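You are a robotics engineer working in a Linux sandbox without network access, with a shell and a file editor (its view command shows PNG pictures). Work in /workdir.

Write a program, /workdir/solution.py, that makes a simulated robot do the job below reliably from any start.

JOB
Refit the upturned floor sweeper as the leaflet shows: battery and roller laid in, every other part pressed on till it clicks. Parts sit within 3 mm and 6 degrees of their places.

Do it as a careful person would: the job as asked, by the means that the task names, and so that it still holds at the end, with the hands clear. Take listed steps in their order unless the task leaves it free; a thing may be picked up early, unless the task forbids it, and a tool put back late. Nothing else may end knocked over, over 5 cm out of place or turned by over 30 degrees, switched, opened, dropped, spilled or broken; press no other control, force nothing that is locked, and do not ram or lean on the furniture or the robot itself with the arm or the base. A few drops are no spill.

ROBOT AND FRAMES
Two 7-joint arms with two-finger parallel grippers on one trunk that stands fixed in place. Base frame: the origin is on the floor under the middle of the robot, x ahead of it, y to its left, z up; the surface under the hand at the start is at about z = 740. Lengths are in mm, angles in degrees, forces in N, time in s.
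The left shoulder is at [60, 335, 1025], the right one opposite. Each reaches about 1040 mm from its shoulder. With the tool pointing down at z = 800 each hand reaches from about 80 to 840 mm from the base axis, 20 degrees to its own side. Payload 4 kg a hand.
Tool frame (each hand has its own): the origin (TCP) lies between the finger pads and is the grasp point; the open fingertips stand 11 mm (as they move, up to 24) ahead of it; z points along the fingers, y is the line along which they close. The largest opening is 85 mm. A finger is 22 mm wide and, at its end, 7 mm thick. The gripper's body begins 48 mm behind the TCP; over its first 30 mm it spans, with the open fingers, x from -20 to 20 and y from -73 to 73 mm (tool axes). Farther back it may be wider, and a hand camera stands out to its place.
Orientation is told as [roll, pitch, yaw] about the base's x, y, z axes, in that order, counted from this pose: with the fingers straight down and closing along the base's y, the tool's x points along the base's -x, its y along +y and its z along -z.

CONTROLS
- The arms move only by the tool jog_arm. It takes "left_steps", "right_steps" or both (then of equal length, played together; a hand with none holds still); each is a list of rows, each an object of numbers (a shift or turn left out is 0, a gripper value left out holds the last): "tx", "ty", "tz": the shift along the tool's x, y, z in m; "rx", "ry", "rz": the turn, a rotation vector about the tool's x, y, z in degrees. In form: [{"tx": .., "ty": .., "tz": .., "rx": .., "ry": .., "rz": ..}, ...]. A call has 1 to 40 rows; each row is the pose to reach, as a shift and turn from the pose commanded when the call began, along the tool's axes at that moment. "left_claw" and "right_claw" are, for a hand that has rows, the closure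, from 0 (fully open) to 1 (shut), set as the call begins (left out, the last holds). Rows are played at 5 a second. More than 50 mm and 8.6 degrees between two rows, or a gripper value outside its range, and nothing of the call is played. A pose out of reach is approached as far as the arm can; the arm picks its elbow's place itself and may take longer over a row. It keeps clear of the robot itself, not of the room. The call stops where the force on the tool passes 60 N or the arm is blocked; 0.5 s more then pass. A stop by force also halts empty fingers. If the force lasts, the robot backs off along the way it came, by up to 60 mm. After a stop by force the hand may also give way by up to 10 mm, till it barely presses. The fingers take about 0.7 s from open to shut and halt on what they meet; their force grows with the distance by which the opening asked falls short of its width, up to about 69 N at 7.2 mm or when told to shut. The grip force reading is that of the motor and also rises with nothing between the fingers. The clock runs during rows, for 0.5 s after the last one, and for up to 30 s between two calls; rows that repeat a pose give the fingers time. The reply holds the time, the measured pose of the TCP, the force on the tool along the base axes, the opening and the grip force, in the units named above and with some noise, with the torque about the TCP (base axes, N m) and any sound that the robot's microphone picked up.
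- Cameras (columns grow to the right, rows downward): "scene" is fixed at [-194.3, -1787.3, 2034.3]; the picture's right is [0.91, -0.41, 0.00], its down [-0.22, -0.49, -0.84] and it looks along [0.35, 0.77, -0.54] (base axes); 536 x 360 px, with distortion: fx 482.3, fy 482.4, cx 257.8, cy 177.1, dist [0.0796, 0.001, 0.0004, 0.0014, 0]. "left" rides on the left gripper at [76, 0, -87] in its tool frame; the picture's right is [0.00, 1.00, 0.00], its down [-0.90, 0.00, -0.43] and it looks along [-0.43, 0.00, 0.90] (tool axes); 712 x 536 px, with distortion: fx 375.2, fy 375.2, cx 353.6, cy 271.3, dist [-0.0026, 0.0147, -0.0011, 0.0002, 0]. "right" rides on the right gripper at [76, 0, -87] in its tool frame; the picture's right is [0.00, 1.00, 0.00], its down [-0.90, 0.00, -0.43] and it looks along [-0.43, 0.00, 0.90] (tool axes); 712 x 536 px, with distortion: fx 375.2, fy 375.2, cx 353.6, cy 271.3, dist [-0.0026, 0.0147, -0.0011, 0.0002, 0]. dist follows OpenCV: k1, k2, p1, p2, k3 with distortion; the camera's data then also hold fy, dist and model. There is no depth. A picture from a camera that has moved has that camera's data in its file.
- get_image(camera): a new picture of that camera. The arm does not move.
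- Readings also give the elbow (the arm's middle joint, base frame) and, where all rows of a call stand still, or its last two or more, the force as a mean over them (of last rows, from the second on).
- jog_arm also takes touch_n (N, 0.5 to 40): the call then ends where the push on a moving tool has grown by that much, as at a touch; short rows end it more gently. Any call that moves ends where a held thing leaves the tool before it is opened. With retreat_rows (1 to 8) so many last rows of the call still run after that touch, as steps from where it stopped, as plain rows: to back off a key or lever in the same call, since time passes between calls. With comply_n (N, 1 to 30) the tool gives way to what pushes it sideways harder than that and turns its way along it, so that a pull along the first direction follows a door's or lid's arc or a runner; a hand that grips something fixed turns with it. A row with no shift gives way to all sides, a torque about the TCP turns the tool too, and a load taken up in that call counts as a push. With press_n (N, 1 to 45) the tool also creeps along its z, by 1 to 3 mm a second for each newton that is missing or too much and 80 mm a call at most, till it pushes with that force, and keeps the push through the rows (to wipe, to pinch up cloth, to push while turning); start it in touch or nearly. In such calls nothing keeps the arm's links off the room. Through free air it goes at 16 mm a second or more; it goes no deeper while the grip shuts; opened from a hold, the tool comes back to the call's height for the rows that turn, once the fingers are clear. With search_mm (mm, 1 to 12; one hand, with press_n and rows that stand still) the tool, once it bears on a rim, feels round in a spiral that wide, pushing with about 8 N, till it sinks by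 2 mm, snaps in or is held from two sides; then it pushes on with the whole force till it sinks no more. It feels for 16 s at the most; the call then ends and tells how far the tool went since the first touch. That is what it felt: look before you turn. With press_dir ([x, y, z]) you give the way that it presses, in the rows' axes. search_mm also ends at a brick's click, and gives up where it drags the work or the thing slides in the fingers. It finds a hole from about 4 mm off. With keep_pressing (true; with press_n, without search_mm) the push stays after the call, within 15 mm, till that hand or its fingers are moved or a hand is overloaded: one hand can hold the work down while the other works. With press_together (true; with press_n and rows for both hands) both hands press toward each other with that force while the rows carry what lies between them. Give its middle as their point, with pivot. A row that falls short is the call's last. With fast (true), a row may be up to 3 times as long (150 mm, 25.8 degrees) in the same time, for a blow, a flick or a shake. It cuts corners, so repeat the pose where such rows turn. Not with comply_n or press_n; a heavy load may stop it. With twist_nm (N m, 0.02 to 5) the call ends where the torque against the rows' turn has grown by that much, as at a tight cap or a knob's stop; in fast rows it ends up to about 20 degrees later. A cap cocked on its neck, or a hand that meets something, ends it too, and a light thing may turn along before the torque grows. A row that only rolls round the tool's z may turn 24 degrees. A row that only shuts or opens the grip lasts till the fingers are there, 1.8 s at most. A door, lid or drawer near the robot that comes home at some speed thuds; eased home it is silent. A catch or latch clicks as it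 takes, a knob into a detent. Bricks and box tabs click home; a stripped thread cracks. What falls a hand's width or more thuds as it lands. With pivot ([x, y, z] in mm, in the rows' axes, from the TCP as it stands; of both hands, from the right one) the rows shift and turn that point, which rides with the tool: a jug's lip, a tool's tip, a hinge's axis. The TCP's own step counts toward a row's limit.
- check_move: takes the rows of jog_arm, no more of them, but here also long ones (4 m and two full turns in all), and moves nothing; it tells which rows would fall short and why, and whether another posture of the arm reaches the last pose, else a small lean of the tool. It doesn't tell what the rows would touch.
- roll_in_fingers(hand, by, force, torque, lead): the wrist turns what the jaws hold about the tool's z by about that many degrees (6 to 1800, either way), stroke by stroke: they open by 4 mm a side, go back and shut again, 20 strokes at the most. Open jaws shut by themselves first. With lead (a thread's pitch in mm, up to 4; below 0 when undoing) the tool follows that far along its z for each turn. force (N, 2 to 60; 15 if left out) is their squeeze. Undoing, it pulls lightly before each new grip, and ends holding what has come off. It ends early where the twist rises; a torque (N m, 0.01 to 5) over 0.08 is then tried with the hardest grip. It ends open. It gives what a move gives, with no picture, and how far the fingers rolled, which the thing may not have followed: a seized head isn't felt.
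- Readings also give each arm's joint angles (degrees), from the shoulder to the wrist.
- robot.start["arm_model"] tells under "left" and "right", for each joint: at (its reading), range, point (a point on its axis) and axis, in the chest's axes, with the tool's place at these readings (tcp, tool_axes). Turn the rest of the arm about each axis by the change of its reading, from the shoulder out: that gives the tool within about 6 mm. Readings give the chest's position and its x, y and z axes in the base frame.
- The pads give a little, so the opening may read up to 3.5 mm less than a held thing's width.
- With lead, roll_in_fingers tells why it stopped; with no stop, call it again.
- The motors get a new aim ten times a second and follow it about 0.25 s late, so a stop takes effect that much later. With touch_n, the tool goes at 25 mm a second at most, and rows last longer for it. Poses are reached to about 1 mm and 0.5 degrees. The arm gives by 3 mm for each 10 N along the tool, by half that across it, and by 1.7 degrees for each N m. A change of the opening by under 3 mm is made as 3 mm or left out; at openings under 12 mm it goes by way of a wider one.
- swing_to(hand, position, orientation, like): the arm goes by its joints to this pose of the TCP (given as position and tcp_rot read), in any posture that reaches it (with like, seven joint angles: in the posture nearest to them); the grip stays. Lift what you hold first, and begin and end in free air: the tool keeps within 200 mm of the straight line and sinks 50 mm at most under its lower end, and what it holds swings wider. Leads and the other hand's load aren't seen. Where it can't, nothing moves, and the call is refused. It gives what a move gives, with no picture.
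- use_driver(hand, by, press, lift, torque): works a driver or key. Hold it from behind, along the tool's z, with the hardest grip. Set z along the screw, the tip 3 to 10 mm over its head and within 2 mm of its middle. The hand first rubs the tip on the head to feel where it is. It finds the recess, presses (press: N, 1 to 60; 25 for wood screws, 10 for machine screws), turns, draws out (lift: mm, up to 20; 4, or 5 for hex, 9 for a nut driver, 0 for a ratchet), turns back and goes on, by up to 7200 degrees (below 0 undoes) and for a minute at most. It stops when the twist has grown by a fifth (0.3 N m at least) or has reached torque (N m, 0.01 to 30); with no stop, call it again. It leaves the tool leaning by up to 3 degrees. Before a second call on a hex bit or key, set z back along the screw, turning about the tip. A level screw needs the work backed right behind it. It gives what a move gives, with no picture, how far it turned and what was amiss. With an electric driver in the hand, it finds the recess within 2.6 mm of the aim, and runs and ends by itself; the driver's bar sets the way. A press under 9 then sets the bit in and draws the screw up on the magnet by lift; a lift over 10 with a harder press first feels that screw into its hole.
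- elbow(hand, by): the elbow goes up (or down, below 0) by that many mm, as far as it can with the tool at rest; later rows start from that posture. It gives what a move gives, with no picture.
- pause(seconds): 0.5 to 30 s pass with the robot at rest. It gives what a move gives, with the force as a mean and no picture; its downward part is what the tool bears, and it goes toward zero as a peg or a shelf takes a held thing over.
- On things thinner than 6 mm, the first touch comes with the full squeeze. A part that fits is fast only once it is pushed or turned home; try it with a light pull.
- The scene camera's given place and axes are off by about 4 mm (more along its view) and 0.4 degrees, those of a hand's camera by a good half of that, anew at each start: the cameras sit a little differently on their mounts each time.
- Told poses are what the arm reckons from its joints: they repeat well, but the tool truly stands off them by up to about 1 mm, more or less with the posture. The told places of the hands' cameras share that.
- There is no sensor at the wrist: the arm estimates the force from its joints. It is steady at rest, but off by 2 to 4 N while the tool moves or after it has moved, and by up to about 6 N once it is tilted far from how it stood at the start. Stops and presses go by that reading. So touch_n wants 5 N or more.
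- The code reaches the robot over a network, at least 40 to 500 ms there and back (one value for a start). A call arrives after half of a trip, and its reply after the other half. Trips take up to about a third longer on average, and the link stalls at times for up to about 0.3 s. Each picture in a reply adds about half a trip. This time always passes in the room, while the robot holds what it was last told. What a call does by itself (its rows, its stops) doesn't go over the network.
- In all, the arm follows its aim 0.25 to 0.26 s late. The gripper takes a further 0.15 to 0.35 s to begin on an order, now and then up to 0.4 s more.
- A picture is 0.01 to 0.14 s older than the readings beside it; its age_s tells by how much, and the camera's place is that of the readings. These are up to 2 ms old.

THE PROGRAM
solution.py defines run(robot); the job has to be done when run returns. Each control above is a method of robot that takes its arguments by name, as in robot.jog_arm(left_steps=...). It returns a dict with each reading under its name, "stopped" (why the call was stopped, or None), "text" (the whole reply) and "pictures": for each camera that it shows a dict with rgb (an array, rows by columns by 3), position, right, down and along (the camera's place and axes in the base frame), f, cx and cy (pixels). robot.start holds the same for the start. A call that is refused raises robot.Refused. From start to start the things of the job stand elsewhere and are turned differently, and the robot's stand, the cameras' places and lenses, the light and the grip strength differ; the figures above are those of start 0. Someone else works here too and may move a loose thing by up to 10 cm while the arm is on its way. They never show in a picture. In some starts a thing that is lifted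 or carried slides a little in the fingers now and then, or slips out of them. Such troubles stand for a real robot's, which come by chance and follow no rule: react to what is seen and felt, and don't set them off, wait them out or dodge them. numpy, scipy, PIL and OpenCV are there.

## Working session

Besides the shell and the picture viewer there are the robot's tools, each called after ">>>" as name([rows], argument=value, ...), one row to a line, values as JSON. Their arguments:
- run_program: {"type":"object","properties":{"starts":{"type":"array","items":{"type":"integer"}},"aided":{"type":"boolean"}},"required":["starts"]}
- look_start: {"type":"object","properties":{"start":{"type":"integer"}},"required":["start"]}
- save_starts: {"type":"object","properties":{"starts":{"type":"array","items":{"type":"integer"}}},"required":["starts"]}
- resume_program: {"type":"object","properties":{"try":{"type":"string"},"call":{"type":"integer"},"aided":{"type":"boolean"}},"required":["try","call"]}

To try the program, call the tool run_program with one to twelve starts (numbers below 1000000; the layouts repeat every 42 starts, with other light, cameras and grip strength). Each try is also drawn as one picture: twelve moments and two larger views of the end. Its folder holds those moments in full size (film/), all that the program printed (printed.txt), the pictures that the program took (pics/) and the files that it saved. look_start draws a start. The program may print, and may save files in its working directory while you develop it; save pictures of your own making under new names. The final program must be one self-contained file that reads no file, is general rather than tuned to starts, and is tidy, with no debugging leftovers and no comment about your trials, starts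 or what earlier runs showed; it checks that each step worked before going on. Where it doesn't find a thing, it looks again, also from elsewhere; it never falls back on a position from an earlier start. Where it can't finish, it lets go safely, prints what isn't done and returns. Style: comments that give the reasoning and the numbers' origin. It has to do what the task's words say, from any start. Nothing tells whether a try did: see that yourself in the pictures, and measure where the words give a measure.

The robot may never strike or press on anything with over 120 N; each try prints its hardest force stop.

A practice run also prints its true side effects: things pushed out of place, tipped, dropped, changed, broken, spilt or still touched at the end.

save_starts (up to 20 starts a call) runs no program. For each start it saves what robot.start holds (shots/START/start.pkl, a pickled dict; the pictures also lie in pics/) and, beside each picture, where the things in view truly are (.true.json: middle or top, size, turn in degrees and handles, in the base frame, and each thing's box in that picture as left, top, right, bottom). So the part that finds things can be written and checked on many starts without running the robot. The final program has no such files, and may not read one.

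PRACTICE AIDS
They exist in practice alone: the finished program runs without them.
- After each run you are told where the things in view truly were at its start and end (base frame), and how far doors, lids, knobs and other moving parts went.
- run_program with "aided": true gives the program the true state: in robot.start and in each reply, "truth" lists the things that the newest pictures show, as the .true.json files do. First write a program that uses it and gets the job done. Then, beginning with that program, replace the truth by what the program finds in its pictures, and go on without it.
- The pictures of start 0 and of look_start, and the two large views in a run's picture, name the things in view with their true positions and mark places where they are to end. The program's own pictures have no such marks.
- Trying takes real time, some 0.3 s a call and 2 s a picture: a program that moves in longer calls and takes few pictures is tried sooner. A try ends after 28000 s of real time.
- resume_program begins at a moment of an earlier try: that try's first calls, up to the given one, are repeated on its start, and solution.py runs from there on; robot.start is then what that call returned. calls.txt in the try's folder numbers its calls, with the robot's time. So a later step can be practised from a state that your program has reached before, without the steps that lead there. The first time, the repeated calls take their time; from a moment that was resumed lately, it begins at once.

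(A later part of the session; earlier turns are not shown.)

```bash
cd /workdir; cat src/p5*.py src/p6*.py
```

```text
# ----------------------------------------------------------------------------
# One arm: what it can reach, and its moves.
# ----------------------------------------------------------------------------
class Trouble(Exception):
    """A step did not go as planned."""


def lean(axis):
    """The tool pointing along the axis, with no spin."""
    return swing(-Z, axis) @ DOWN


def spin(T):
    """The tool's yaw once it is swung back to point straight down."""
    return heading((swing(T[:3, 2], -Z) @ T @ DOWN)[:3, 0])


def between(A, B, spun, step=40.0):
    """Poses from A to B, within a row's limits (50 mm, 8.6 degrees), spinning by `spun`."""
    turned = abs(spun) + 1.3 * angle(A[:3, 2], B[:3, 2])
    count = int(np.ceil(max(1, apart(A, B)[0] / step, turned / 7.5)))
    return [shift(*(A + t * (B - A))[:3, 3]) @ lean((A + t * (B - A))[:3, 2]) @ turn(-Z, spin(A) + t * spun)
            for t in np.arange(1, count + 1) / count]


def straight(A, B, step=40.0):
    return between(A, B, wrap(spin(B) - spin(A)), step)


class Arm:
    def __init__(self, robot, side):
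        self.robot, self.side, self.sign = robot, side, 1 if side == "left" else -1
        model = robot.start["arm_model"][side]
        shoulder, elbow, wrist = np.array(model["point"])[1::2]
        self.shoulder = shoulder + robot.start["chest position"]
        self.upper, self.fore, self.hand = np.linalg.norm(np.diff([shoulder, elbow, wrist, model["tcp"]], axis=0), axis=1)
        self.limits = np.array(model["range"])[:, 1]
        self.sounds = []
        self.read(robot.start)
        self.camera = Camera(robot.start["pictures"][side], self.tool)
        self.aim, self.first_joints = self.tool, self.joints
        self.held = self.hold = None  # the thing in its fingers, and that thing's pose in the tool's frame

    def read(self, reply):
        def reading(name):
            return np.array(reply[f"{self.side}_{name}"], float)

        turned = Rotation.from_euler("xyz", reading("tcp_rot"), degrees=True).as_matrix()
        self.tool = pose(reading("position"), turned) @ DOWN
        self.width, self.force, self.elbow = float(reading("width")), reading("contact_force"), reading("elbow")
        self.joints = reading("joint angles")
        self.roll = self.joints[4] + self.joints[6]
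        self.reply = reply
        self.sounds += re.findall(r"\w+", str(reply.get("heard", "")))

    def posture(self, tools):
        """For tool poses: the least angle left to a joint's limit, and the wrist's roll.

        Left to itself the arm holds its elbow 5 to 35 degrees outward of straight up, so only
        those postures count. The roll is the sum of joints 5 and 7.
        """
        reach = tools[:, :3, 3] - self.hand * tools[:, :3, 2] - self.shoulder
        span, line = np.linalg.norm(reach, axis=1, keepdims=True), unit(reach)
        foot = (self.upper ** 2 - self.fore ** 2 + span ** 2) / (2 * span)
        height = np.sqrt((self.upper ** 2 - foot ** 2).clip(1e-6))
        up = unit(Z - line[:, 2:] * line)
        out = np.radians([5, 20, 35])[:, None, None]
        elbow = foot * line + height * (np.cos(out) * up + np.sin(out) * self.sign * np.cross(up, line))
        fore = unit(reach - elbow)
        hinge = unit(np.cross(elbow, fore))
        wrist = np.stack([np.cross(hinge, fore), hinge, fore], 2) @ (tools[:, :3, :3] * (-1, -1, 1))
        j4, j6 = np.degrees(np.arccos(np.clip([(unit(elbow) * fore).sum(2), wrist[..., 2, 2]], -1, 1)))
        j5 = self.sign * np.degrees(np.arctan2(wrist[..., 1, 2], wrist[..., 0, 2]))
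        j7 = self.sign * np.degrees(np.arctan2(wrist[..., 2, 1], -wrist[..., 2, 0]))
        # The elbow is kept 15 degrees bent, and the wrist off its straight and its folded-back postures.
        margin = np.min([self.limits[3] - j4, j4 - 15, self.limits[5] - j6, j6, 125 - abs(j5),
                         self.limits[6] - abs(j7)], axis=0) - [[5], [0], [5]]
        best = margin.argmax(0), np.arange(len(tools))
        return margin[best], (j5 + j7)[best]

    def upright(self, tool):
        """The pose with the tool pointing down, or leaning outward as far as its reach needs."""
        outward = unit((tool[:3, 3] - self.shoulder) * (1, 1, 0))
        tools = np.array([shift(*tool[:3, 3]) @ lean(slope * outward - Z) @ turn(-Z, spin(tool)) for slope in (0, 0.2, 0.4, 0.7)])
        return tools[self.posture(tools)[0].clip(None, 15).argmax()]

    def path_to(self, goal):
        """Poses that lead to the goal. It spins the way that keeps the last joint off its stops.

        Between two leaning poses the wrist could straighten and flip over; then the way is by upright ones.
        """
        paths = []
        for first, last in (self.tool, goal), (self.upright(self.tool), self.upright(goal)):
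            rolls = self.posture(np.array([self.tool, first, last]))[1]
            wanted = self.sign * (self.roll - rolls[0] + rolls[1] - rolls[2])
            middle = between(first, last, wanted + wrap(spin(last) - spin(first) - wanted), 30)
            paths.append(middle if first is self.tool else straight(self.tool, first) + middle + straight(last, goal))
        direct, roundabout = (self.posture(np.array(path))[0].min() for path in paths)
        return paths[int(direct < min(15, roundabout - 1))]

    def rows(self, path):
        """Rows for a path. They count from the measured pose, so the arm's steady error cancels."""
        axes = self.aim[:3, :3]
        steps = [np.r_[s[:3] @ axes / 1000, np.degrees(s[3:] @ axes)] for s in (offset(self.tool, T) for T in path)]
        return [dict(zip(("tx", "ty", "tz", "rx", "ry", "rz"), map(float, step))) for step in steps]

    def jog(self, path, width=None, **options):
        """Play a path, with the fingers set to a width. False if something stopped it."""
        if width is not None:
            options[f"{self.side}_claw"] = float(np.clip(1 - width / OPENING, 0, 1))
        if "press_dir" in options:
            options["press_dir"] = [float(v) for v in options["press_dir"] @ self.aim[:3, :3]]
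        while path:
            # A call takes 40 rows, and a row's turn has to stay under a half turn.
            count = len(list(itertools.takewhile(lambda T: apart(self.tool, T)[1] < 165, path[:40])))
            rows, self.aim = self.rows(path[:count]), nudged(self.aim, offset(self.tool, path[count - 1]))
            self.read(self.robot.jog_arm(**{f"{self.side}_steps": rows}, **options))
            gap = apart(self.tool, path[count - 1])
            short = gap[0] > 12 or gap[1] > 4
            if short or self.reply["stopped"] or "press_n" in options or any("arm can" in key for key in self.reply):
                self.aim = self.tool  # the robot has dropped its aim, too
            if self.reply["stopped"] or (short and "press_n" not in options):
                return False
            path = path[count:]
        return True

    def swing(self, goal):
        """Go by the joints to a pose, in a posture like the first one."""
        angles = Rotation.from_matrix((goal @ DOWN)[:3, :3]).as_euler("xyz", degrees=True)
        self.read(self.robot.swing_to(hand=self.side, position=goal[:3, 3].tolist(), orientation=angles.tolist(),
                                      like=self.first_joints.tolist()))
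        self.aim = self.tool

    def look(self):
        picture = self.robot.get_image(camera=self.side)["pictures"][self.side]
        view = View(picture, self.camera, self.width)
        view.n = self.robot._n  # DEV
        self.tool = view.tool  # newer than the last reading, and the arm has settled meanwhile
        return view


# ----------------------------------------------------------------------------
# Grips: where the fingers can take a part, and where the hand then has room.
# ----------------------------------------------------------------------------
GAP = 4.0  # between pad and part while the fingers go in or out


def cloud(pieces, spacing):
    """The corners of convex pieces, and points on their edges about `spacing` apart."""
    corners, between_corners = [], []
    for hull in map(ConvexHull, pieces):
        corners.append(hull.points[hull.vertices])
        for triangle in hull.points[hull.simplices]:
            between_corners += [along_edge(a, b, spacing / 2)[0] for a, b in zip(triangle, np.roll(triangle, 1, 0))]
    points = np.vstack(corners + between_corners)
    return np.float32(points[np.unique(np.round(points / spacing), axis=0, return_index=True)[1]])


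@functools.cache
def hand_cloud(width):
    """Points on the fingers' ends, and on the rest of the hand."""
    pieces = finger_pieces(width)
    return cloud(pieces[:2] + pieces[5:7], 5), cloud(pieces[2:5] + pieces[7:] + HAND_PIECES, 16)


def clearance(poses, points, terrain, radius):
    """For each pose, the least height of the points over the terrain around them."""
    poses = np.float32(poses)
    world = (poses[:, :3, :3].reshape(-1, 3) @ points.T).reshape(len(poses), 3, len(points)) + poses[:, :3, 3:]
    return (world[:, 2] - terrain.under(world.swapaxes(1, 2), radius)).min(1)


def room(tools, width, terrain):
    """How far the hand could sink at each pose, less 1 mm for the fingers' ends and 6 for the rest."""
    ends, rest = hand_cloud(round(width))
    spare = clearance(tools, ends, terrain, 2) - 1
    free = spare >= 0
    spare[free] = np.minimum(spare[free], clearance(tools[free], rest, terrain, 12) - 6)
    return spare


@dataclass(eq=False)
class Part:
    """A kind of part: its seats in the sweeper's frame, and how it can be handled."""

    name: str
    model: Model
    seats: list
    pinches: list            # middle, closing direction and width of each pair of opposite faces
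    rests: list              # directions that can point up when it stands on the bare mat
    pushes: list = ()        # where fingertips can press it home, if it is of the kind that clicks
    drops: tuple = (0,)      # heights over its seat from which it may slide in, where the fingers can't follow
    twins: list = None       # turns that make no difference in its seat; by default the model's
    lookalikes: list = ()    # moves to poses that a distant picture hardly tells from the true one

    def __post_init__(self):
        self.twins, self.clicks = np.array(self.twins or self.model.twins), bool(self.pushes)

    def grips(self):
        """The tool's poses in the part's frame, with the width and the cost of each."""
        surface = np.vstack([self.model.points, self.model.patches, self.model.corners])
        plane = np.array([(x, 0, z) for x in np.arange(-45, 45, 1.5) for z in np.arange(-45, 45, 1.5)])
        grips = []
        for middle, axis, width in self.pinches:
            frame = shift(*middle) @ swing(Y, axis)
            touched = [plane[abs(self.model.distance(apply(frame, plane + side * width / 2 * Y))) < 0.3] for side in (1, -1)]
            for slant in range(0, 360, 15):
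                x, y, z = apply(inv(frame @ turn(Y, slant)), surface).T
                contacts = [apply(turn(Y, -slant), points) for points in touched]
                weight = apply(inv(frame @ turn(Y, slant)), self.model.middle)
                ranked = []
                for aside, depth in itertools.product((0, -7, 7), (-4, 0, 1.5, 3, 4.5, 7, 10, 13, 17, 22)):
                    # A finger is 22 wide, up to 13 thick and 38 long; behind it the links spread out.
                    in_way = (abs(x - aside) < 12) & (abs(y) > width / 2 + 0.6) & (abs(y) < width / 2 + GAP + 14) & (z < depth + 1)
                    pads = [c[(abs(c[:, 0] - aside) < 10) & (c[:, 2] < depth - 0.5) & (c[:, 2] > depth - 35)] for c in contacts]
                    area = 1.5 ** 2 * min(map(len, pads))
                    if area > 12 and not (in_way | (abs(x - aside) < 24) & (z < depth - 40)).any():
                        lever = np.linalg.norm(np.vstack(pads).mean(0) - weight)
                        ranked.append((150 / area + lever / 20 + abs(aside) / 10, aside, depth))
                for cost, aside, depth in ranked:
                    # A shallower grip is only worth keeping if no other one is as shallow and better.
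                    if all(other[0] >= cost for other in ranked if other[1] == aside and other[2] < depth):
                        grips += [(frame @ turn(Y, slant) @ shift(aside, 0, depth - fingertip(width)) @ flip, width, cost)
                                  for flip in turns(2)]
        return tuple(map(np.array, zip(*grips)))

    def holds(self, T, arms, terrain):
        """For the part at T: the cost of each grip, by arm, twin and grip. It is infinite where it can't be."""
        grips, widths, _ = self.grips
        tools = ((T @ self.twins)[:, None] @ grips).reshape(-1, 4, 4)
        costs = np.full((len(arms), len(tools)), np.inf)
        for width in set(widths):
            index = np.flatnonzero((np.tile(widths, len(self.twins)) == width) & (tools[:, 2, 2] < -0.45))
            costs[:, index] = strain(tools[index], width, arms, terrain)
        return costs.reshape(len(arms), len(self.twins), -1)


def strain(tools, width, arms, terrain):
    """What it costs each arm to stand at each tool pose: lean, lack of room, joints near limits, reaching across."""
    spare = room(tools, width + 2 * GAP, terrain)
    free = np.flatnonzero(spare >= 0)
    spare = np.minimum(spare[free], room(tools[free], width, terrain))
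    costs = np.full((len(arms), len(tools)), np.inf)
    for row, arm in zip(costs, arms):
        margin, roll = arm.posture(tools[free])
        cost = (6 * (1 + tools[free, 2, 2]) + 2 * abs(tools[free, 2, 1]) + 1 / (1 + spare.clip(0))
                + (20 - margin).clip(0) / 5 + (roll / 200) ** 2 + (-arm.sign * tools[free, 1, 3]).clip(0) / 100)
        row[free] = np.where((margin > 2) & (spare >= 0), cost, np.inf)
    return costs


def flip(height):
    return shift(z=2 * height) @ turn(X, 180)


SLANTS = [turn(X, 30 * k)[:3, 2] for k in range(6)]  # the roller rests and is gripped on twelve flats
PARTS = [  # in the leaflet's order
    Part("battery", BATTERY, [shift(0, 60, -42)],
         [((0, 0, 31), Y, 8), ((0, 0, 31), X, 30), ((0, 0, 13), Y, 38), ((0, 0, 13), X, 72), ((0, 0, 17.75), Z, 35.5)],
         [Z, Y, X], drops=(0, 8, 16)),
    Part("battery cover", COVER, [shift(0, 60, 0)],
         [((0, 0, 8), Y, 11.4), ((0, 0, 8), X, 38), ((0, 0, 1.5), Y, 50), ((0, 0, -3), Y, 38)], [Z], [(0, 0, 12.6)]),
    Part("roller", ROLLER, [shift(0, -14, -8)],
         [((x, 0, 0), axis, 33.4) for axis in SLANTS for x in (0, -30, 30)], SLANTS,
         drops=(11,), twins=turns(2, X), lookalikes=turns(12, X)[1:6]),
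    Part("roller guard", GUARD, [shift(0, -14, 0)],
         [((0, 0, 4.5), Y, 57), ((35, 0, 4.5), Y, 57), ((0, 23.5, 4.5), Y, 10)], [Z],
         [(55, 23.5, 9), (-55, -23.5, 9)], lookalikes=[flip(4.5)]),
    Part("drive unit", DRIVE, [shift(side * 113, 0, -35) for side in (1, -1)],
         [((0, 0, 46), X, 20), ((0, 0, 20), X, 42), ((0, 0, 30.5), Z, 61), ((0, 0, 37), Y, 55.4)],
         [Z, Y, X], [(0, 0, 61)]),
    Part("ball castor", CASTOR, [shift(0, 121, 0)], [((0, 0, 5.75), Y, 34)], [unit((1, 0, 1))], [(0, 0, 24)],
         lookalikes=[shift(z=6) @ turn(axis, 14) @ shift(z=-6) for axis in (X, Y, -X, -Y)]),
    Part("side brush", BRUSH, [shift(side * 90, 88, 0) for side in (1, -1)], [((0, 0, 6), X, 25.4)], [], [(0, 0, 12)]),
]


PICK = 8.0  # the cost of one more pick, on the scale of the costs of grips and postures


def route(part, start, seat, spots, arms, terrain, failed=()):
    """The first leg of the cheapest way from a pose to the seat: the arm, its grip and width, the part's goal.

    Where no grip suits both ends, the part is set down on the mat in between, turned as needed.
    Grips like those that have failed cost more.
    """
    grips, widths, quality = part.grips
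    for grip, width in failed:
        alike = (grips[:, :3, 2] @ (part.twins @ grip)[:, :3, 2].T).max(1) > 0.99
        quality = quality + 3 * (alike & (widths == width))

    def holds(T):
        return part.holds(T, arms, terrain)

    first = holds(start)
    goals = [shift(z=drop) @ seat for drop in part.drops]
    arrivals = np.array([holds(goal).min(1) + drop / 4 for goal, drop in zip(goals, part.drops)])
    if (first.min(1) + quality + arrivals).min() > 2 * PICK:
        lying = [shift(*spot) @ turn(Z, yaw) @ swing(up, Z) @ shift(*-part.model.middle)
                 for spot in spots for up in part.rests for yaw in range(0, 360, 30)]
        lying = [shift(z=TABLE - apply(T, part.model.corners)[:, 2].min()) @ T for T in lying]
        if lying:
            there = np.array([holds(T).min(1) + (apart(start, T)[0] + apart(T, seat)[0]) / 600 for T in lying])
            onward = arrivals.min(0)
            for _ in range(3):
                through = there + (there + quality + onward).min((1, 2), keepdims=True) + PICK
                onward = np.minimum(onward, through.min(0))
            goals, arrivals = goals + lying, np.vstack([arrivals, through])
    total = first.min(1) + quality + arrivals
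    if not np.isfinite(total.min()):
        raise Trouble("no grip leads to its seat")
    goal, arm, grip = np.unravel_index(total.argmin(), total.shape)
    return arms[arm], part.twins[first[arm, :, grip].argmin()] @ grips[grip], widths[grip], goals[goal]
```

```bash
cd /workdir; cat src/p7*.py
```

```text
# ----------------------------------------------------------------------------
# What is known of the things on the table.
# ----------------------------------------------------------------------------
class Lost(Trouble):
    """A part is not where it was thought to be."""


@dataclass(eq=False)
class Thing:
    model: Model
    part: Part = None                           # for the things that are to be fitted
    pose: np.ndarray = None                     # where it was last known to be
    seat: np.ndarray = None                     # its place in the sweeper's frame, once it is fitted
    clicked: bool = False                       # whether it was heard to snap home
    failed: list = field(default_factory=list)  # grips that did not work on it


WHOLE_TABLE = (260, -750, TABLE - 6), (1100, 750, TABLE + 90)
SURE = 0.5  # true poses rate 0.55 to 0.9, wrong ones mostly under 0.45
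WIDE = (14, 11) + ROUGH  # search reaches for close pictures, where a millimetre is about 3 px


def chevron(T, views):
    """Which way the V of the roller's blades points: above 0 if, on top, it is toward the roller's +y."""
    total = 0.0
    for view in views:
        points = ROLLER.patches[abs(ROLLER.patches[:, 0]) < 62]
        facing = (unit(points * (0, 1, 1)) * unit(apply(inv(T), view.frame[:3, 3]) - points)).sum(1) > 0.55
        points = points[facing & view.sees(apply(T, points))]
        if len(points):
            along, around = (sum(k * sample(view.rgb, view.pixels(apply(T, points + k * step))).sum(1) for k in (1, -1))
                             for step in (X, unit(np.cross(points, X))))
            total += np.sign(points[:, 0]) @ (along * around)
    return total


class Scene:
    def __init__(self):
        self.sweeper = Thing(SWEEPER)
        self.parts = [Thing(part.model, part) for part in PARTS for _ in part.seats]
        self.things = [self.sweeper, Thing(BOARD), Thing(BOARD), Thing(LEAFLET)] + self.parts
        self.mat = None

    def solids(self, *without):
        """Everything whose place is known, as (model, pose) pairs."""
        return [(thing.model, thing.pose if thing.seat is None else self.sweeper.pose @ thing.seat)
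                for thing in self.things if thing not in without and thing.pose is not None]

    def calibrate(self, views):
        """Find the sweeper, and take each camera's errors and colour cast from it. True if that worked."""
        cameras = {view.camera for view in views}
        for camera in cameras:
            camera.balance(views)
        for _ in range(2):  # calibrated cameras tell its front from its back more surely
            found = search(SWEEPER, Evidence(views, *WHOLE_TABLE), [], 0)
            if not found:
                return False
            T = levelled(SWEEPER, calibrate(SWEEPER, found[0][1], views, stiffness(30, 30, 0.5, 0.2, 0.2, 10)))
            for camera in cameras:
                camera.balance(views, apply(T, SWEEPER.patches[SWEEPER.patch_normals[:, 2] > 0.9]))
        self.sweeper.pose, self.mat = T, Evidence(views, *WHOLE_TABLE, [(SWEEPER, T)]).mat()
        return edge_support(SWEEPER, T, closest_views(views, T[:3, 3], []))[0] > 0.6

    def best_fit(self, thing, starts, views, reaches=ROUGH):
        """A thing's best pose near the given ones and their lookalikes, and its rating."""
        model, known = thing.model, self.solids(thing)
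        tilt = 80 / model.radius  # a thing that lies still is seldom over 1.5 mm higher or lower at its rim than thought
        fits = [fit(model, T @ move, views, stiffness(5, 5, 1, tilt, tilt, 5), reaches=reaches, blockers=known)
                for T in starts for move in [np.eye(4), *(thing.part.lookalikes if thing.part else ())]]
        T = max(fits, key=lambda T: merit(model, T, views, known))
        return rating(model, T, views, known), T if thing.part else levelled(model, T)

    def confirmed(self, thing, views):
        """Whether a thing is still in its place, as far as the pictures show that place."""
        model = thing.model
        middle = apply(thing.pose, model.middle * (model is not SWEEPER)) + 5 * Z
        views = [view for view in closest_views(views, middle, self.solids(thing)) if np.linalg.norm(view.frame[:3, 3] - middle) < 420]
        if len(views) < 2:
            return True
        rated, T = self.best_fit(thing, [thing.pose], views)
        if rated > SURE:
            thing.pose = T
        return rated > SURE

    def review(self, views, box, on_sweeper):
        """Search a box for all that is missing or has moved, on top of the sweeper too if so told.

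        Grey parts come last, when the rest is known and no longer distracts.
        """
        missing = [thing for thing in self.things if thing.seat is None
                   and (thing.pose is None or not self.confirmed(thing, views))]
        for thing in missing:
            if thing.part:
                thing.pose = None
        for model in SWEEPER, BOARD, LEAFLET, GUARD, ROLLER, BRUSH, BATTERY, DRIVE, COVER, CASTOR:
            wanted = [thing for thing in missing if thing.model is model]
            if not wanted:
                continue
            loose = wanted[0].part is not None
            known = [] if model is SWEEPER else self.solids(*wanted, *self.parts * (not loose))
            masked = [solid for solid in known if solid[0] is not BOARD and not (solid[0] is SWEEPER and on_sweeper)]
            found = search(model, Evidence(views, *box, masked), known, 0.15 * loose, len(wanted))
            note("found", len(wanted), wanted[0].part and wanted[0].part.name, *[x for pair in found[:3] for x in pair])  # DEV
            found = [T for rated, T in found if rated > SURE]
            if not loose:  # a sliver of something else can rate well, but explains little
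                found.sort(key=lambda T: -merit(model, T, views, known))
            for thing, T in zip(wanted, found):
                close = closest_views(views, apply(T, model.middle) + 5 * Z, known)
                T = self.best_fit(thing, [T], close)[1] if loose else T
                thing.pose = T @ turn(Z, 180 * (model is ROLLER and chevron(T, close) < 0))

    def refit(self, thing, views, *guesses):
        """Measure a part in close pictures. True if it lies as expected."""
        before = thing.pose
        rated, T = self.best_fit(thing, [before, *guesses], views, WIDE)
        note("refit", thing.part.name, rated, T, apart(before, T))  # DEV
        if rated < SURE - 0.05:
            raise Lost(f"the {thing.part.name} is not where it was")
        thing.pose = nearest_twin(thing.model, T, before)
        return np.all(np.less(apart(before, thing.pose), (12, 15)))

    def refit_sweeper(self, views):
        """The sweeper's pose as the first picture has it, the arm's own small errors included; None if it has moved.

        The other picture is shifted to agree, so that the two measure a part against the sweeper.
        """
        blockers, poses = self.solids(self.sweeper), []
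        for view in list(views):
            T = fit(SWEEPER, self.sweeper.pose, [view], stiffness(10, 10, 1.5, 0.5, 0.5, 5), reaches=WIDE, blockers=blockers)
            support = edge_support(SWEEPER, T, [view], blockers)[0]
            note("sweeper", support, T, apart(self.sweeper.pose, T))  # DEV
            if support > SURE:
                poses.append(T)
                view.move(poses[0] @ inv(T))
                self.sweeper.pose = levelled(SWEEPER, poses[0])
            elif poses:
                views.remove(view)
            else:
                return None
        return poses[0]

    def spots(self, thing):
        """Free places on the mat to set a part down: two on either side, roomy and easy to reach."""
        points, bare = self.mat
        terrain, spots = Terrain(self.solids(thing)), []
        cleared = cv2.distanceTransform(np.uint8(terrain.height == TABLE), cv2.DIST_L2, 3)
        free = np.minimum(bare, cleared[tuple((points[:, :2] - terrain.CORNER).astype(int).T)]) - thing.model.radius
        for side in 1, 1, -1, -1:
            worth = free.clip(None, 70) - np.linalg.norm(points[:, :2] - (540, 400 * side), axis=1) / 8
            best = np.where(free > 10, worth, -np.inf).argmax()
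            if free[best] > 10:
                spots.append(points[best])
                free[np.linalg.norm(points - points[best], axis=1) < 100] = 0
        return spots
```

```bash
cd /workdir; cat src/p8*.py
```

```text
# ----------------------------------------------------------------------------
# The job.
# ----------------------------------------------------------------------------
# Where the left hand takes pictures of the table, as x, y and yaw; the right hand mirrors it.
SURVEY = [(610, 300, 15), (560, 450, 90), (560, 130, 90), (520, 60, 180), (540, 150, 270), (540, 330, 180)]
SECOND_SURVEY = [(700, 330, 180), (660, 520, 140), (620, 150, 150), (420, 560, 60), (380, 250, 0), (400, 30, 20)]
SURVEY_HEIGHT = 1040  # the fingers stay above the leaflet, the tallest thing there


def grip_prior(tool, T, width, slack):
    """How firmly a held part is expected to stay as it was gripped: it slides and turns between the pads."""
    axes, pads = tool[:3, :3].T, apply(tool, (fingertip(width) - 5) * Z) - T[:3, 3]
    to_pads = np.block([[axes, axes @ np.cross(pads, np.eye(3))], [np.zeros((3, 3)), axes]])
    return to_pads.T @ stiffness(2 * slack, 0.7, 1.5 * slack, 2, 3 * slack, 2) @ to_pads


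class Job:
    def __init__(self, robot):
        self.robot, self.scene = robot, Scene()
        self.arms = [Arm(robot, side) for side in ("left", "right")]

    # Moving about ---------------------------------------------------------
    def move(self, arm, path, **options):
        """Play a path to its end; False if a touch that was asked for ended it."""
        width = arm.width
        arrived = arm.jog(path, **options)
        if arm.held:
            thing = arm.held
            thing.pose = arm.tool @ arm.hold
            if arm.width < width - 3 or "left the tool" in str(arm.reply["stopped"]):
                arm.held = None
                raise Lost(f"the {thing.part.name} slipped out of the fingers")
        if not arrived and not {"touch_n", "press_n"} & set(options):
            raise Trouble(f"the {arm.side} arm did not get through: {arm.reply['stopped']}")
        return arrived

    def headroom(self, arm, tools, terrain):
        """How far the hand and what it holds could sink at each pose, keeping a safe distance for travel."""
        ends, rest = hand_cloud(round(arm.width))
        gaps = [clearance(tools, ends, terrain, 12) - 10, clearance(tools, rest, terrain, 20) - 15]
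        if arm.held:
            gaps.append(clearance(tools, np.float32(apply(arm.hold, arm.held.model.points)), terrain, 12) - 10)
        return np.min(gaps, 0)

    def raised(self, arm, tool):
        """The pose, lifted as far as travel needs."""
        return shift(z=-min(0, self.headroom(arm, tool[None], Terrain(self.scene.solids(arm.held)))[0])) @ tool

    def travel(self, arm, goal):
        """Go to the goal over whatever lies between. A held part is carried low, so that a slip does no harm."""
        if arm.joints[5] < 0 or abs(arm.joints[4]) > 135:
            self.untangle(arm)
        tools = np.array([arm.tool] + arm.path_to(goal))
        floor = tools[:, 2, 3] - self.headroom(arm, tools, Terrain(self.scene.solids(arm.held)))
        if not arm.held:  # the empty hand passes over any part, even one that has been moved
            lowest = (tools[:, 2, :3] @ np.vstack(hand_cloud(round(arm.width))).T).min(1)
            floor = np.maximum(floor, TABLE + 100 - lowest)
        floor = np.minimum(np.maximum.accumulate(floor), np.maximum.accumulate(floor[::-1])[::-1])
        steps_off = abs(np.arange(len(tools)) - np.arange(len(tools))[:, None])
        tools[:, 2, 3] = np.maximum(tools[:, 2, 3], (floor - 25 * (steps_off - 1).clip(0)).max(1))
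        self.move(arm, straight(arm.tool, tools[0], 25) + list(tools[1:]) + straight(tools[-1], goal, 25) + [goal])

    def untangle(self, arm):
        """Bring an arm that has ended in an odd posture back to its usual one, high over everything."""
        note("UNTANGLE", arm.joints)  # DEV
        back = unit((arm.shoulder - arm.tool[:3, 3]) * (1, 1, 0)) * (np.linalg.norm(arm.shoulder - arm.tool[:3, 3]) > 650)
        arm.jog(straight(arm.tool, shift(*100 * back + (1100 - arm.tool[2, 3]) * Z) @ arm.tool))
        arm.swing(self.rest(arm))

    def rest(self, arm):
        return shift(380, 480 * arm.sign, 1080) @ turn(Z, 90 * arm.sign) @ DOWN

    def park(self, arm):
        if apart(arm.tool, self.rest(arm))[0] > 30:
            self.travel(arm, self.rest(arm))

    def other(self, arm):
        return self.arms[arm is self.arms[0]]

    def use(self, arm):
        self.park(self.other(arm))

    # Looking --------------------------------------------------------------
    def tour(self, stations):
        """Pictures of the whole table, by one hand after the other."""
        views = []
        for arm in self.arms:
            self.use(arm)
            for x, y, yaw in stations:
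                self.travel(arm, shift(x, arm.sign * y, SURVEY_HEIGHT) @ turn(Z, arm.sign * yaw) @ DOWN)
                views.append(arm.look())
        return views

    def survey(self):
        views = [View(self.robot.start["pictures"][arm.side], arm.camera, arm.width) for arm in self.arms]
        for stations in SURVEY, SECOND_SURVEY:
            views += self.tour(stations)
            if self.scene.calibrate(views):
                self.scene.review(views, WHOLE_TABLE, on_sweeper=False)
                if all(thing.pose is not None for thing in self.scene.things):
                    break
        if self.scene.mat is None:
            raise Trouble("the sweeper was not found")

    def look_around(self, point, start_yaw):
        """Review the table around a point, from three sides."""
        point, views = np.r_[point[:2], TABLE + 40], []
        arm = self.arms[int(point[1] < 0)]
        self.use(arm)
        outward = unit((point - arm.shoulder) * (1, 1, 0))
        for yaw in start_yaw + np.array([0, 120, 240]):
            # 40 mm aside and 190 mm back puts the point in the middle of the picture. Far off, the tool has to lean.
            tools = np.array([self.raised(arm, shift(*point) @ lean(slope * outward - Z) @ turn(-Z, arm.sign * yaw) @ shift(40, 0, -190))
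                              for slope in (0, 0.2, -0.2, 0.4, 0.7, 1.1)])
            for tool in tools[arm.posture(tools)[0] > 5][:1]:
                self.travel(arm, tool)
                views.append(arm.look())
        self.scene.review(views, (point - (240, 240, 46), point + (240, 240, 98)), on_sweeper=True)

    def look_for(self, thing):
        """Find a part again: around its last place, all over the table, and on the sweeper."""
        last, thing.pose = thing.pose, None
        if last is not None:
            self.look_around(last[:3, 3], 40)
        for stations in SURVEY, SECOND_SURVEY:
            if thing.pose is None:
                self.scene.review(self.tour(stations), WHOLE_TABLE, on_sweeper=False)
            if thing.pose is None:
                self.look_around(self.scene.sweeper.pose[:3, 3], 40 + 60 * (stations is SURVEY))
        return thing.pose is not None

    def find_sweeper(self, arm, views):
        """The sweeper has been moved: find it in these pictures, and in one from higher up if need be."""
        scene = self.scene
        for rise in 60, 0:
            held = [(arm.held.model, view.tool @ arm.hold) for view in views if arm.held and view.camera is arm.camera]
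            middle = scene.sweeper.pose[:3, 3]
            for rated, T in search(SWEEPER, Evidence(views, middle - (280, 280, 76), middle + (280, 280, 20), held), held, 0)[:1]:
                note("found sweeper", rated, T)  # DEV
                if rated > SURE + 0.1:
                    scene.sweeper.pose = T
                    return
            if rise:
                self.move(arm, straight(arm.tool, shift(z=rise) @ arm.tool, 20))
                views.append(arm.look())
        raise Trouble("the sweeper is not where it was")

    def watch(self, arm, thing):
        """Set the other hand's camera to see the thing from the side: one picture hardly tells depth and tilt."""
        helper, model = self.other(arm), thing.model
        middle, hand = apply(thing.pose, model.middle), hand_solid(round(arm.width))
        tools = np.array([shift(*middle) @ turn(Z, bearing) @ turn(Y, slant) @ DOWN @ turn(Z, yaw) @ shift(55, 0, -210)
                          for slant in (25, 40, 55) for bearing in range(0, 360, 20) for yaw in range(0, 360, 45)])
        margin, roll = helper.posture(tools)
        wrists = tools[:, :3, 3] - helper.hand * tools[:, :3, 2] - apply(arm.tool, -arm.hand * Z)
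        index = np.flatnonzero((margin > 15) & (helper.sign * wrists[:, 1] > 180))
        index = index[self.headroom(helper, tools[index], Terrain(self.scene.solids())) > 10]
        own_sight, points = middle - (arm.tool @ arm.camera.mount)[:3, 3], apply(thing.pose, model.patches[::5])
        worth = {}
        for k in index:
            eye = (tools[k] @ helper.camera.mount)[:3, 3]
            shown = 1 - hand.hides(apply(inv(arm.tool), points), apply(inv(arm.tool), eye), 1.5).mean()
            # Past 55 degrees from above, the marks on the sweeper's floor get too flat to measure.
            worth[k] = (shown + np.sin(np.radians(angle(middle - eye, own_sight))) - abs(angle(eye - middle, Z) - 50) / 50
                        + min(margin[k], 35) / 100 - abs(roll[k] - helper.roll) / 1000)
        for k in sorted(worth, key=worth.get, reverse=True):
            if hand.distance(apply(inv(arm.tool) @ tools[k], np.vstack(hand_cloud(OPENING)))).min() > 50:
                self.travel(helper, tools[k])
                return

    def look_with_both(self, arm):
        """This hand's picture, and the other hand's if that is not parked."""
        views, helper = [arm.look()], self.other(arm)
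        if apart(helper.tool, self.rest(helper))[0] > 30:
            views.append(helper.look())
            views[1].hands.append((hand_solid(round(arm.width)), arm.tool))
        return views

    # Handling a part ------------------------------------------------------
    def pick(self, thing, seat):
        """Take the part on the first leg of its way to the seat. Returns the arm and that leg's goal."""
        scene, part = self.scene, thing.part
        terrain = Terrain(scene.solids(thing))
        arm, grip, width, goal = route(part, thing.pose, scene.sweeper.pose @ seat, scene.spots(thing), self.arms, terrain, thing.failed)
        note("route", part.name, arm.side, width, thing.pose @ grip @ DOWN, goal)  # DEV
        self.use(arm)
        self.travel(arm, self.raised(arm, shift(z=15) @ thing.pose @ grip @ shift(z=-35)))
        if not scene.refit(thing, [arm.look()]):
            raise Trouble(f"the {part.name} lies otherwise than planned")
        tool = thing.pose @ grip
        opening = max(min(OPENING, width + 2 * gap) for gap in (GAP, 7, 10)
                      if gap == GAP or room(tool[None], width + 2 * gap, terrain)[0] >= 0)
        before = tool @ shift(z=-30)
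        self.move(arm, straight(arm.tool, before, 15) + [before] * 3, width=opening)
        self.move(arm, straight(arm.tool, tool, 5) + [tool], touch_n=10)
        thing.failed.append((grip, width))
        if apart(arm.tool, tool)[0] > 3:
            raise Lost(f"the fingers met something on their way to the {part.name}")
        self.move(arm, [arm.tool], width=0)
        if not -4.5 < arm.width - width < 2.5:  # the pads give by up to 3.5 mm
            self.move(arm, [arm.tool], width=opening)
            raise Lost(f"the fingers did not close on the {part.name} as planned")
        thing.failed.pop()
        arm.held, arm.hold, thing.clicked = thing, inv(grip), False
        arm.sounds.clear()
        return arm, goal

    def let_go(self, arm):
        """Open the fingers a little and draw them back."""
        arm.held = None
        self.move(arm, [arm.tool], width=min(OPENING, arm.width + 2 * GAP + 1))
        self.withdraw(arm)

    def withdraw(self, arm):
        """Draw the empty fingers back, and open them fully."""
        back = arm.tool @ shift(z=-35)
        if not arm.jog(straight(arm.tool, back, 12)):  # after a push, the first rows only take that push off
            self.move(arm, straight(arm.tool, back, 12))
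        self.move(arm, straight(arm.tool, shift(z=20) @ arm.tool, 12), width=OPENING)

    def refit_held(self, arm, views):
        """Measure how the part sits in the fingers."""
        model, expected = arm.held.model, arm.tool @ arm.hold
        prior = grip_prior(arm.tool, expected, arm.width, 1)
        fits = [fit(model, expected, views, prior, reaches=reaches) for reaches in (FINE, WIDE)]
        supports = [edge_support(model, T, views)[0] for T in fits]
        T = fits[int(supports[1] > supports[0] + 0.02)]
        note("held", *supports, offset(arm.hold, inv(arm.tool) @ T) * (1, 1, 1, 57.3, 57.3, 57.3))  # DEV
        record("held", name=arm.held.part.name, expected=expected, T=T, views=views, width=arm.width)  # DEV
        arm.hold, arm.held.pose = inv(arm.tool) @ T, T

    def handiest(self, arm, goal):
        """Of the goal's twins, the one that the arm reaches best with the part as it holds it."""
        thing = arm.held
        tools = goal @ thing.part.twins @ inv(arm.hold)
        costs = strain(tools, arm.width, [arm], Terrain(self.scene.solids(thing)))[0].clip(0, 100)
        return goal @ thing.part.twins[(costs + abs(arm.posture(tools)[1] - arm.roll) / 200).argmin()]

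    def set_down(self, arm, goal):
        """Set the held part down on the mat."""
        self.travel(arm, self.raised(arm, shift(z=10) @ self.handiest(arm, goal) @ inv(arm.hold)))
        self.lower(arm, shift(z=-4) @ goal)
        self.let_go(arm)

    def line_up(self, arm, place):
        """Bring the held part just over a place in the sweeper's frame. Returns that place's pose, as last seen."""
        scene, thing = self.scene, arm.held
        over = shift(z=4 - apply(place, thing.model.corners)[:, 2].min()) @ place
        for _ in range(5):
            if apart(thing.pose, scene.sweeper.pose @ over)[0] > 25:
                self.use(arm)
                self.travel(arm, self.raised(arm, shift(z=6) @ scene.sweeper.pose @ over @ inv(arm.hold)))
                self.watch(arm, thing)
            views = self.look_with_both(arm)
            sweeper = scene.refit_sweeper(views)
            if sweeper is None:
                self.find_sweeper(arm, views)
                continue
            self.refit_held(arm, views)
            record("goal", goal=sweeper @ place)  # DEV
            error = offset(thing.pose, sweeper @ over)
            note("error", error * (1, 1, 1, 57.3, 57.3, 57.3))  # DEV
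            tool = sweeper @ over @ inv(arm.hold)
            self.move(arm, straight(arm.tool, tool, 5) + [tool])
            if np.linalg.norm(error[:2]) < 2.5 and np.linalg.norm(error[3:]) < 0.04:
                break
        else:
            raise Trouble(f"the {thing.part.name} could not be lined up")
        for _ in range(4):  # the joints stick, so that a move ends up to 1 mm off
            miss = offset(thing.pose, sweeper @ over)[:3] * (1, 1, 0)
            note("miss", miss)  # DEV
            if np.linalg.norm(miss) < 0.6:
                break
            self.move(arm, [shift(*0.6 * miss) @ arm.tool] * 2)
        return sweeper @ place

    def lower(self, arm, goal):
        """Lower the held part straight down to its goal. Returns how far over it the part has stopped."""
        end = shift(z=goal[2, 3] - arm.held.pose[2, 3]) @ arm.tool
        self.move(arm, straight(arm.tool, end, 3) + [end], touch_n=8)
        note("down", offset(arm.held.pose, goal)[:3])  # DEV
        return arm.held.pose[2, 3] - goal[2, 3]

    def press(self, arm, force, **options):
        """Push straight down, then ease off: the arm is a spring, and would go on pushing."""
        self.move(arm, [arm.tool] * 8, press_n=force, press_dir=-Z, **options)
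        self.move(arm, [arm.tool] * 5, press_n=4, press_dir=-Z)

    def insert(self, arm, seat, drop):
        """Put the held part into its seat, and press it home if it is of the kind that clicks."""
        thing, sweeper = arm.held, self.scene.sweeper
        place = inv(sweeper.pose) @ self.handiest(arm, sweeper.pose @ shift(z=drop) @ seat)
        for attempt in range(3):
            goal = self.line_up(arm, place)
            above = arm.tool
            if self.lower(arm, goal) > 3.5 and attempt:  # a catch holds a part up by under 2.5 mm, a rim by 5 or more
                self.press(arm, 10, search_mm=4)
                note("searched", offset(thing.pose, goal)[:3])  # DEV
            if thing.pose[2, 3] - goal[2, 3] < 3.5:
                break
            for _ in range(2):  # the first move only takes the push off
                self.move(arm, straight(arm.tool, shift(z=above[2, 3] - arm.tool[2, 3]) @ arm.tool, 5))
        else:
            raise Trouble(f"the {thing.part.name} did not go in")
        for force in 30, 45:
            if thing.part.clicks and "snap" not in arm.sounds:
                self.press(arm, force)
                note("pressed", offset(thing.pose, goal)[:3])  # DEV
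        record("seated", tool=arm.tool, sounds=list(arm.sounds))  # DEV
        self.let_go(arm)
        self.inspect(arm, thing, shift(z=-drop) @ place)

    def press_home(self, thing, seat):
        """Press a part that stands in its seat with the shut fingertips."""
        scene = self.scene
        for point in thing.part.pushes:
            top = apply(scene.sweeper.pose @ seat, np.array(point, float))
            tools = np.array([shift(*top + 10 * Z) @ lean(slope * unit(top * (1, 1, 0)) - Z) @ turn(Z, yaw) @ shift(z=-fingertip(0))
                              for slope in (0, 0.2, 0.4) for yaw in range(0, 360, 30)])
            costs = strain(tools, 0, self.arms, Terrain(scene.solids()))
            which, index = np.unravel_index(costs.argmin(), costs.shape)
            arm = self.arms[which]
            self.use(arm)
            self.travel(arm, self.raised(arm, shift(z=15) @ tools[index]))
            self.move(arm, straight(arm.tool, tools[index], 5), width=0)
            arm.sounds.clear()
            self.move(arm, straight(arm.tool, shift(z=-12) @ arm.tool, 3), touch_n=8)
            self.press(arm, 45)
            thing.clicked |= "snap" in arm.sounds
            self.withdraw(arm)
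        self.watch(arm, thing)
        self.inspect(arm, thing, seat)

    def inspect(self, arm, thing, seat):
        """Measure a part that has just been let go over its seat."""
        thing.clicked |= "snap" in arm.sounds
        views = self.look_with_both(arm)
        self.park(self.other(arm))
        sweeper = self.scene.refit_sweeper(views)
        if sweeper is None:
            raise Lost("the sweeper is not where it was")
        self.scene.refit(thing, views, sweeper @ seat)
        thing.pose = self.scene.sweeper.pose @ inv(sweeper) @ thing.pose
        record("inspect", name=thing.part.name, expected=sweeper @ seat, T=thing.pose, views=views, width=arm.width)  # DEV

    def advance(self, thing, seat):
        """One leg of a part's way: pick it up, then set it down turned or put it into its seat."""
        arm, goal = self.pick(thing, seat)
        drop = (inv(self.scene.sweeper.pose) @ goal - seat)[:3, 3]
        if np.linalg.norm(drop) < 20:
            self.insert(arm, seat, drop[2])
        else:
            self.set_down(arm, goal)

    def fit_in(self, thing):
        """Bring one part into its seat, starting over whenever something goes wrong."""
        scene, part = self.scene, thing.part
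        seats = [seat for seat in part.seats if not any(seat is other.seat for other in scene.parts)]
        lost = thing.pose is None
        for _ in range(8):
            if lost and not self.look_for(thing):
                raise Trouble(f"the {part.name} was not found")
            lost = False
            seat = min(seats, key=lambda seat: apart(scene.sweeper.pose @ seat, thing.pose)[0])
            error = min((offset(scene.sweeper.pose @ seat @ twin, thing.pose) for twin in part.twins), key=lambda e: np.linalg.norm(e[3:]))
            note("state", part.name, error * (1, 1, 1, 57.3, 57.3, 57.3), thing.clicked)  # DEV
            stands_in = np.linalg.norm(error[:2]) < 3 and error[2] < 3 + 3 * part.clicks and np.degrees(np.linalg.norm(error[3:])) < 6 + 6 * part.clicks
            if stands_in and (thing.clicked or not part.clicks):
                thing.seat = seat
                return
            try:
                if stands_in:
                    self.press_home(thing, seat)
                else:
                    self.advance(thing, seat)
            except Trouble as trouble:
                note("TROUBLE", trouble)  # DEV
                lost = isinstance(trouble, Lost)
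                for arm in self.arms:
                    if arm.held:
                        raise
                    if arm.width < OPENING - 2:
                        self.withdraw(arm)
        raise Trouble(f"the {part.name} would not go into its place")

    def run(self):
        self.survey()
        for thing in self.scene.parts:
            self.fit_in(thing)
        for arm in self.arms:
            self.park(arm)


def run(robot):
    robot = Logged(robot)  # DEV
    try:
        Job(robot).run()
    except Trouble as trouble:
        print("Not done:", trouble)
```

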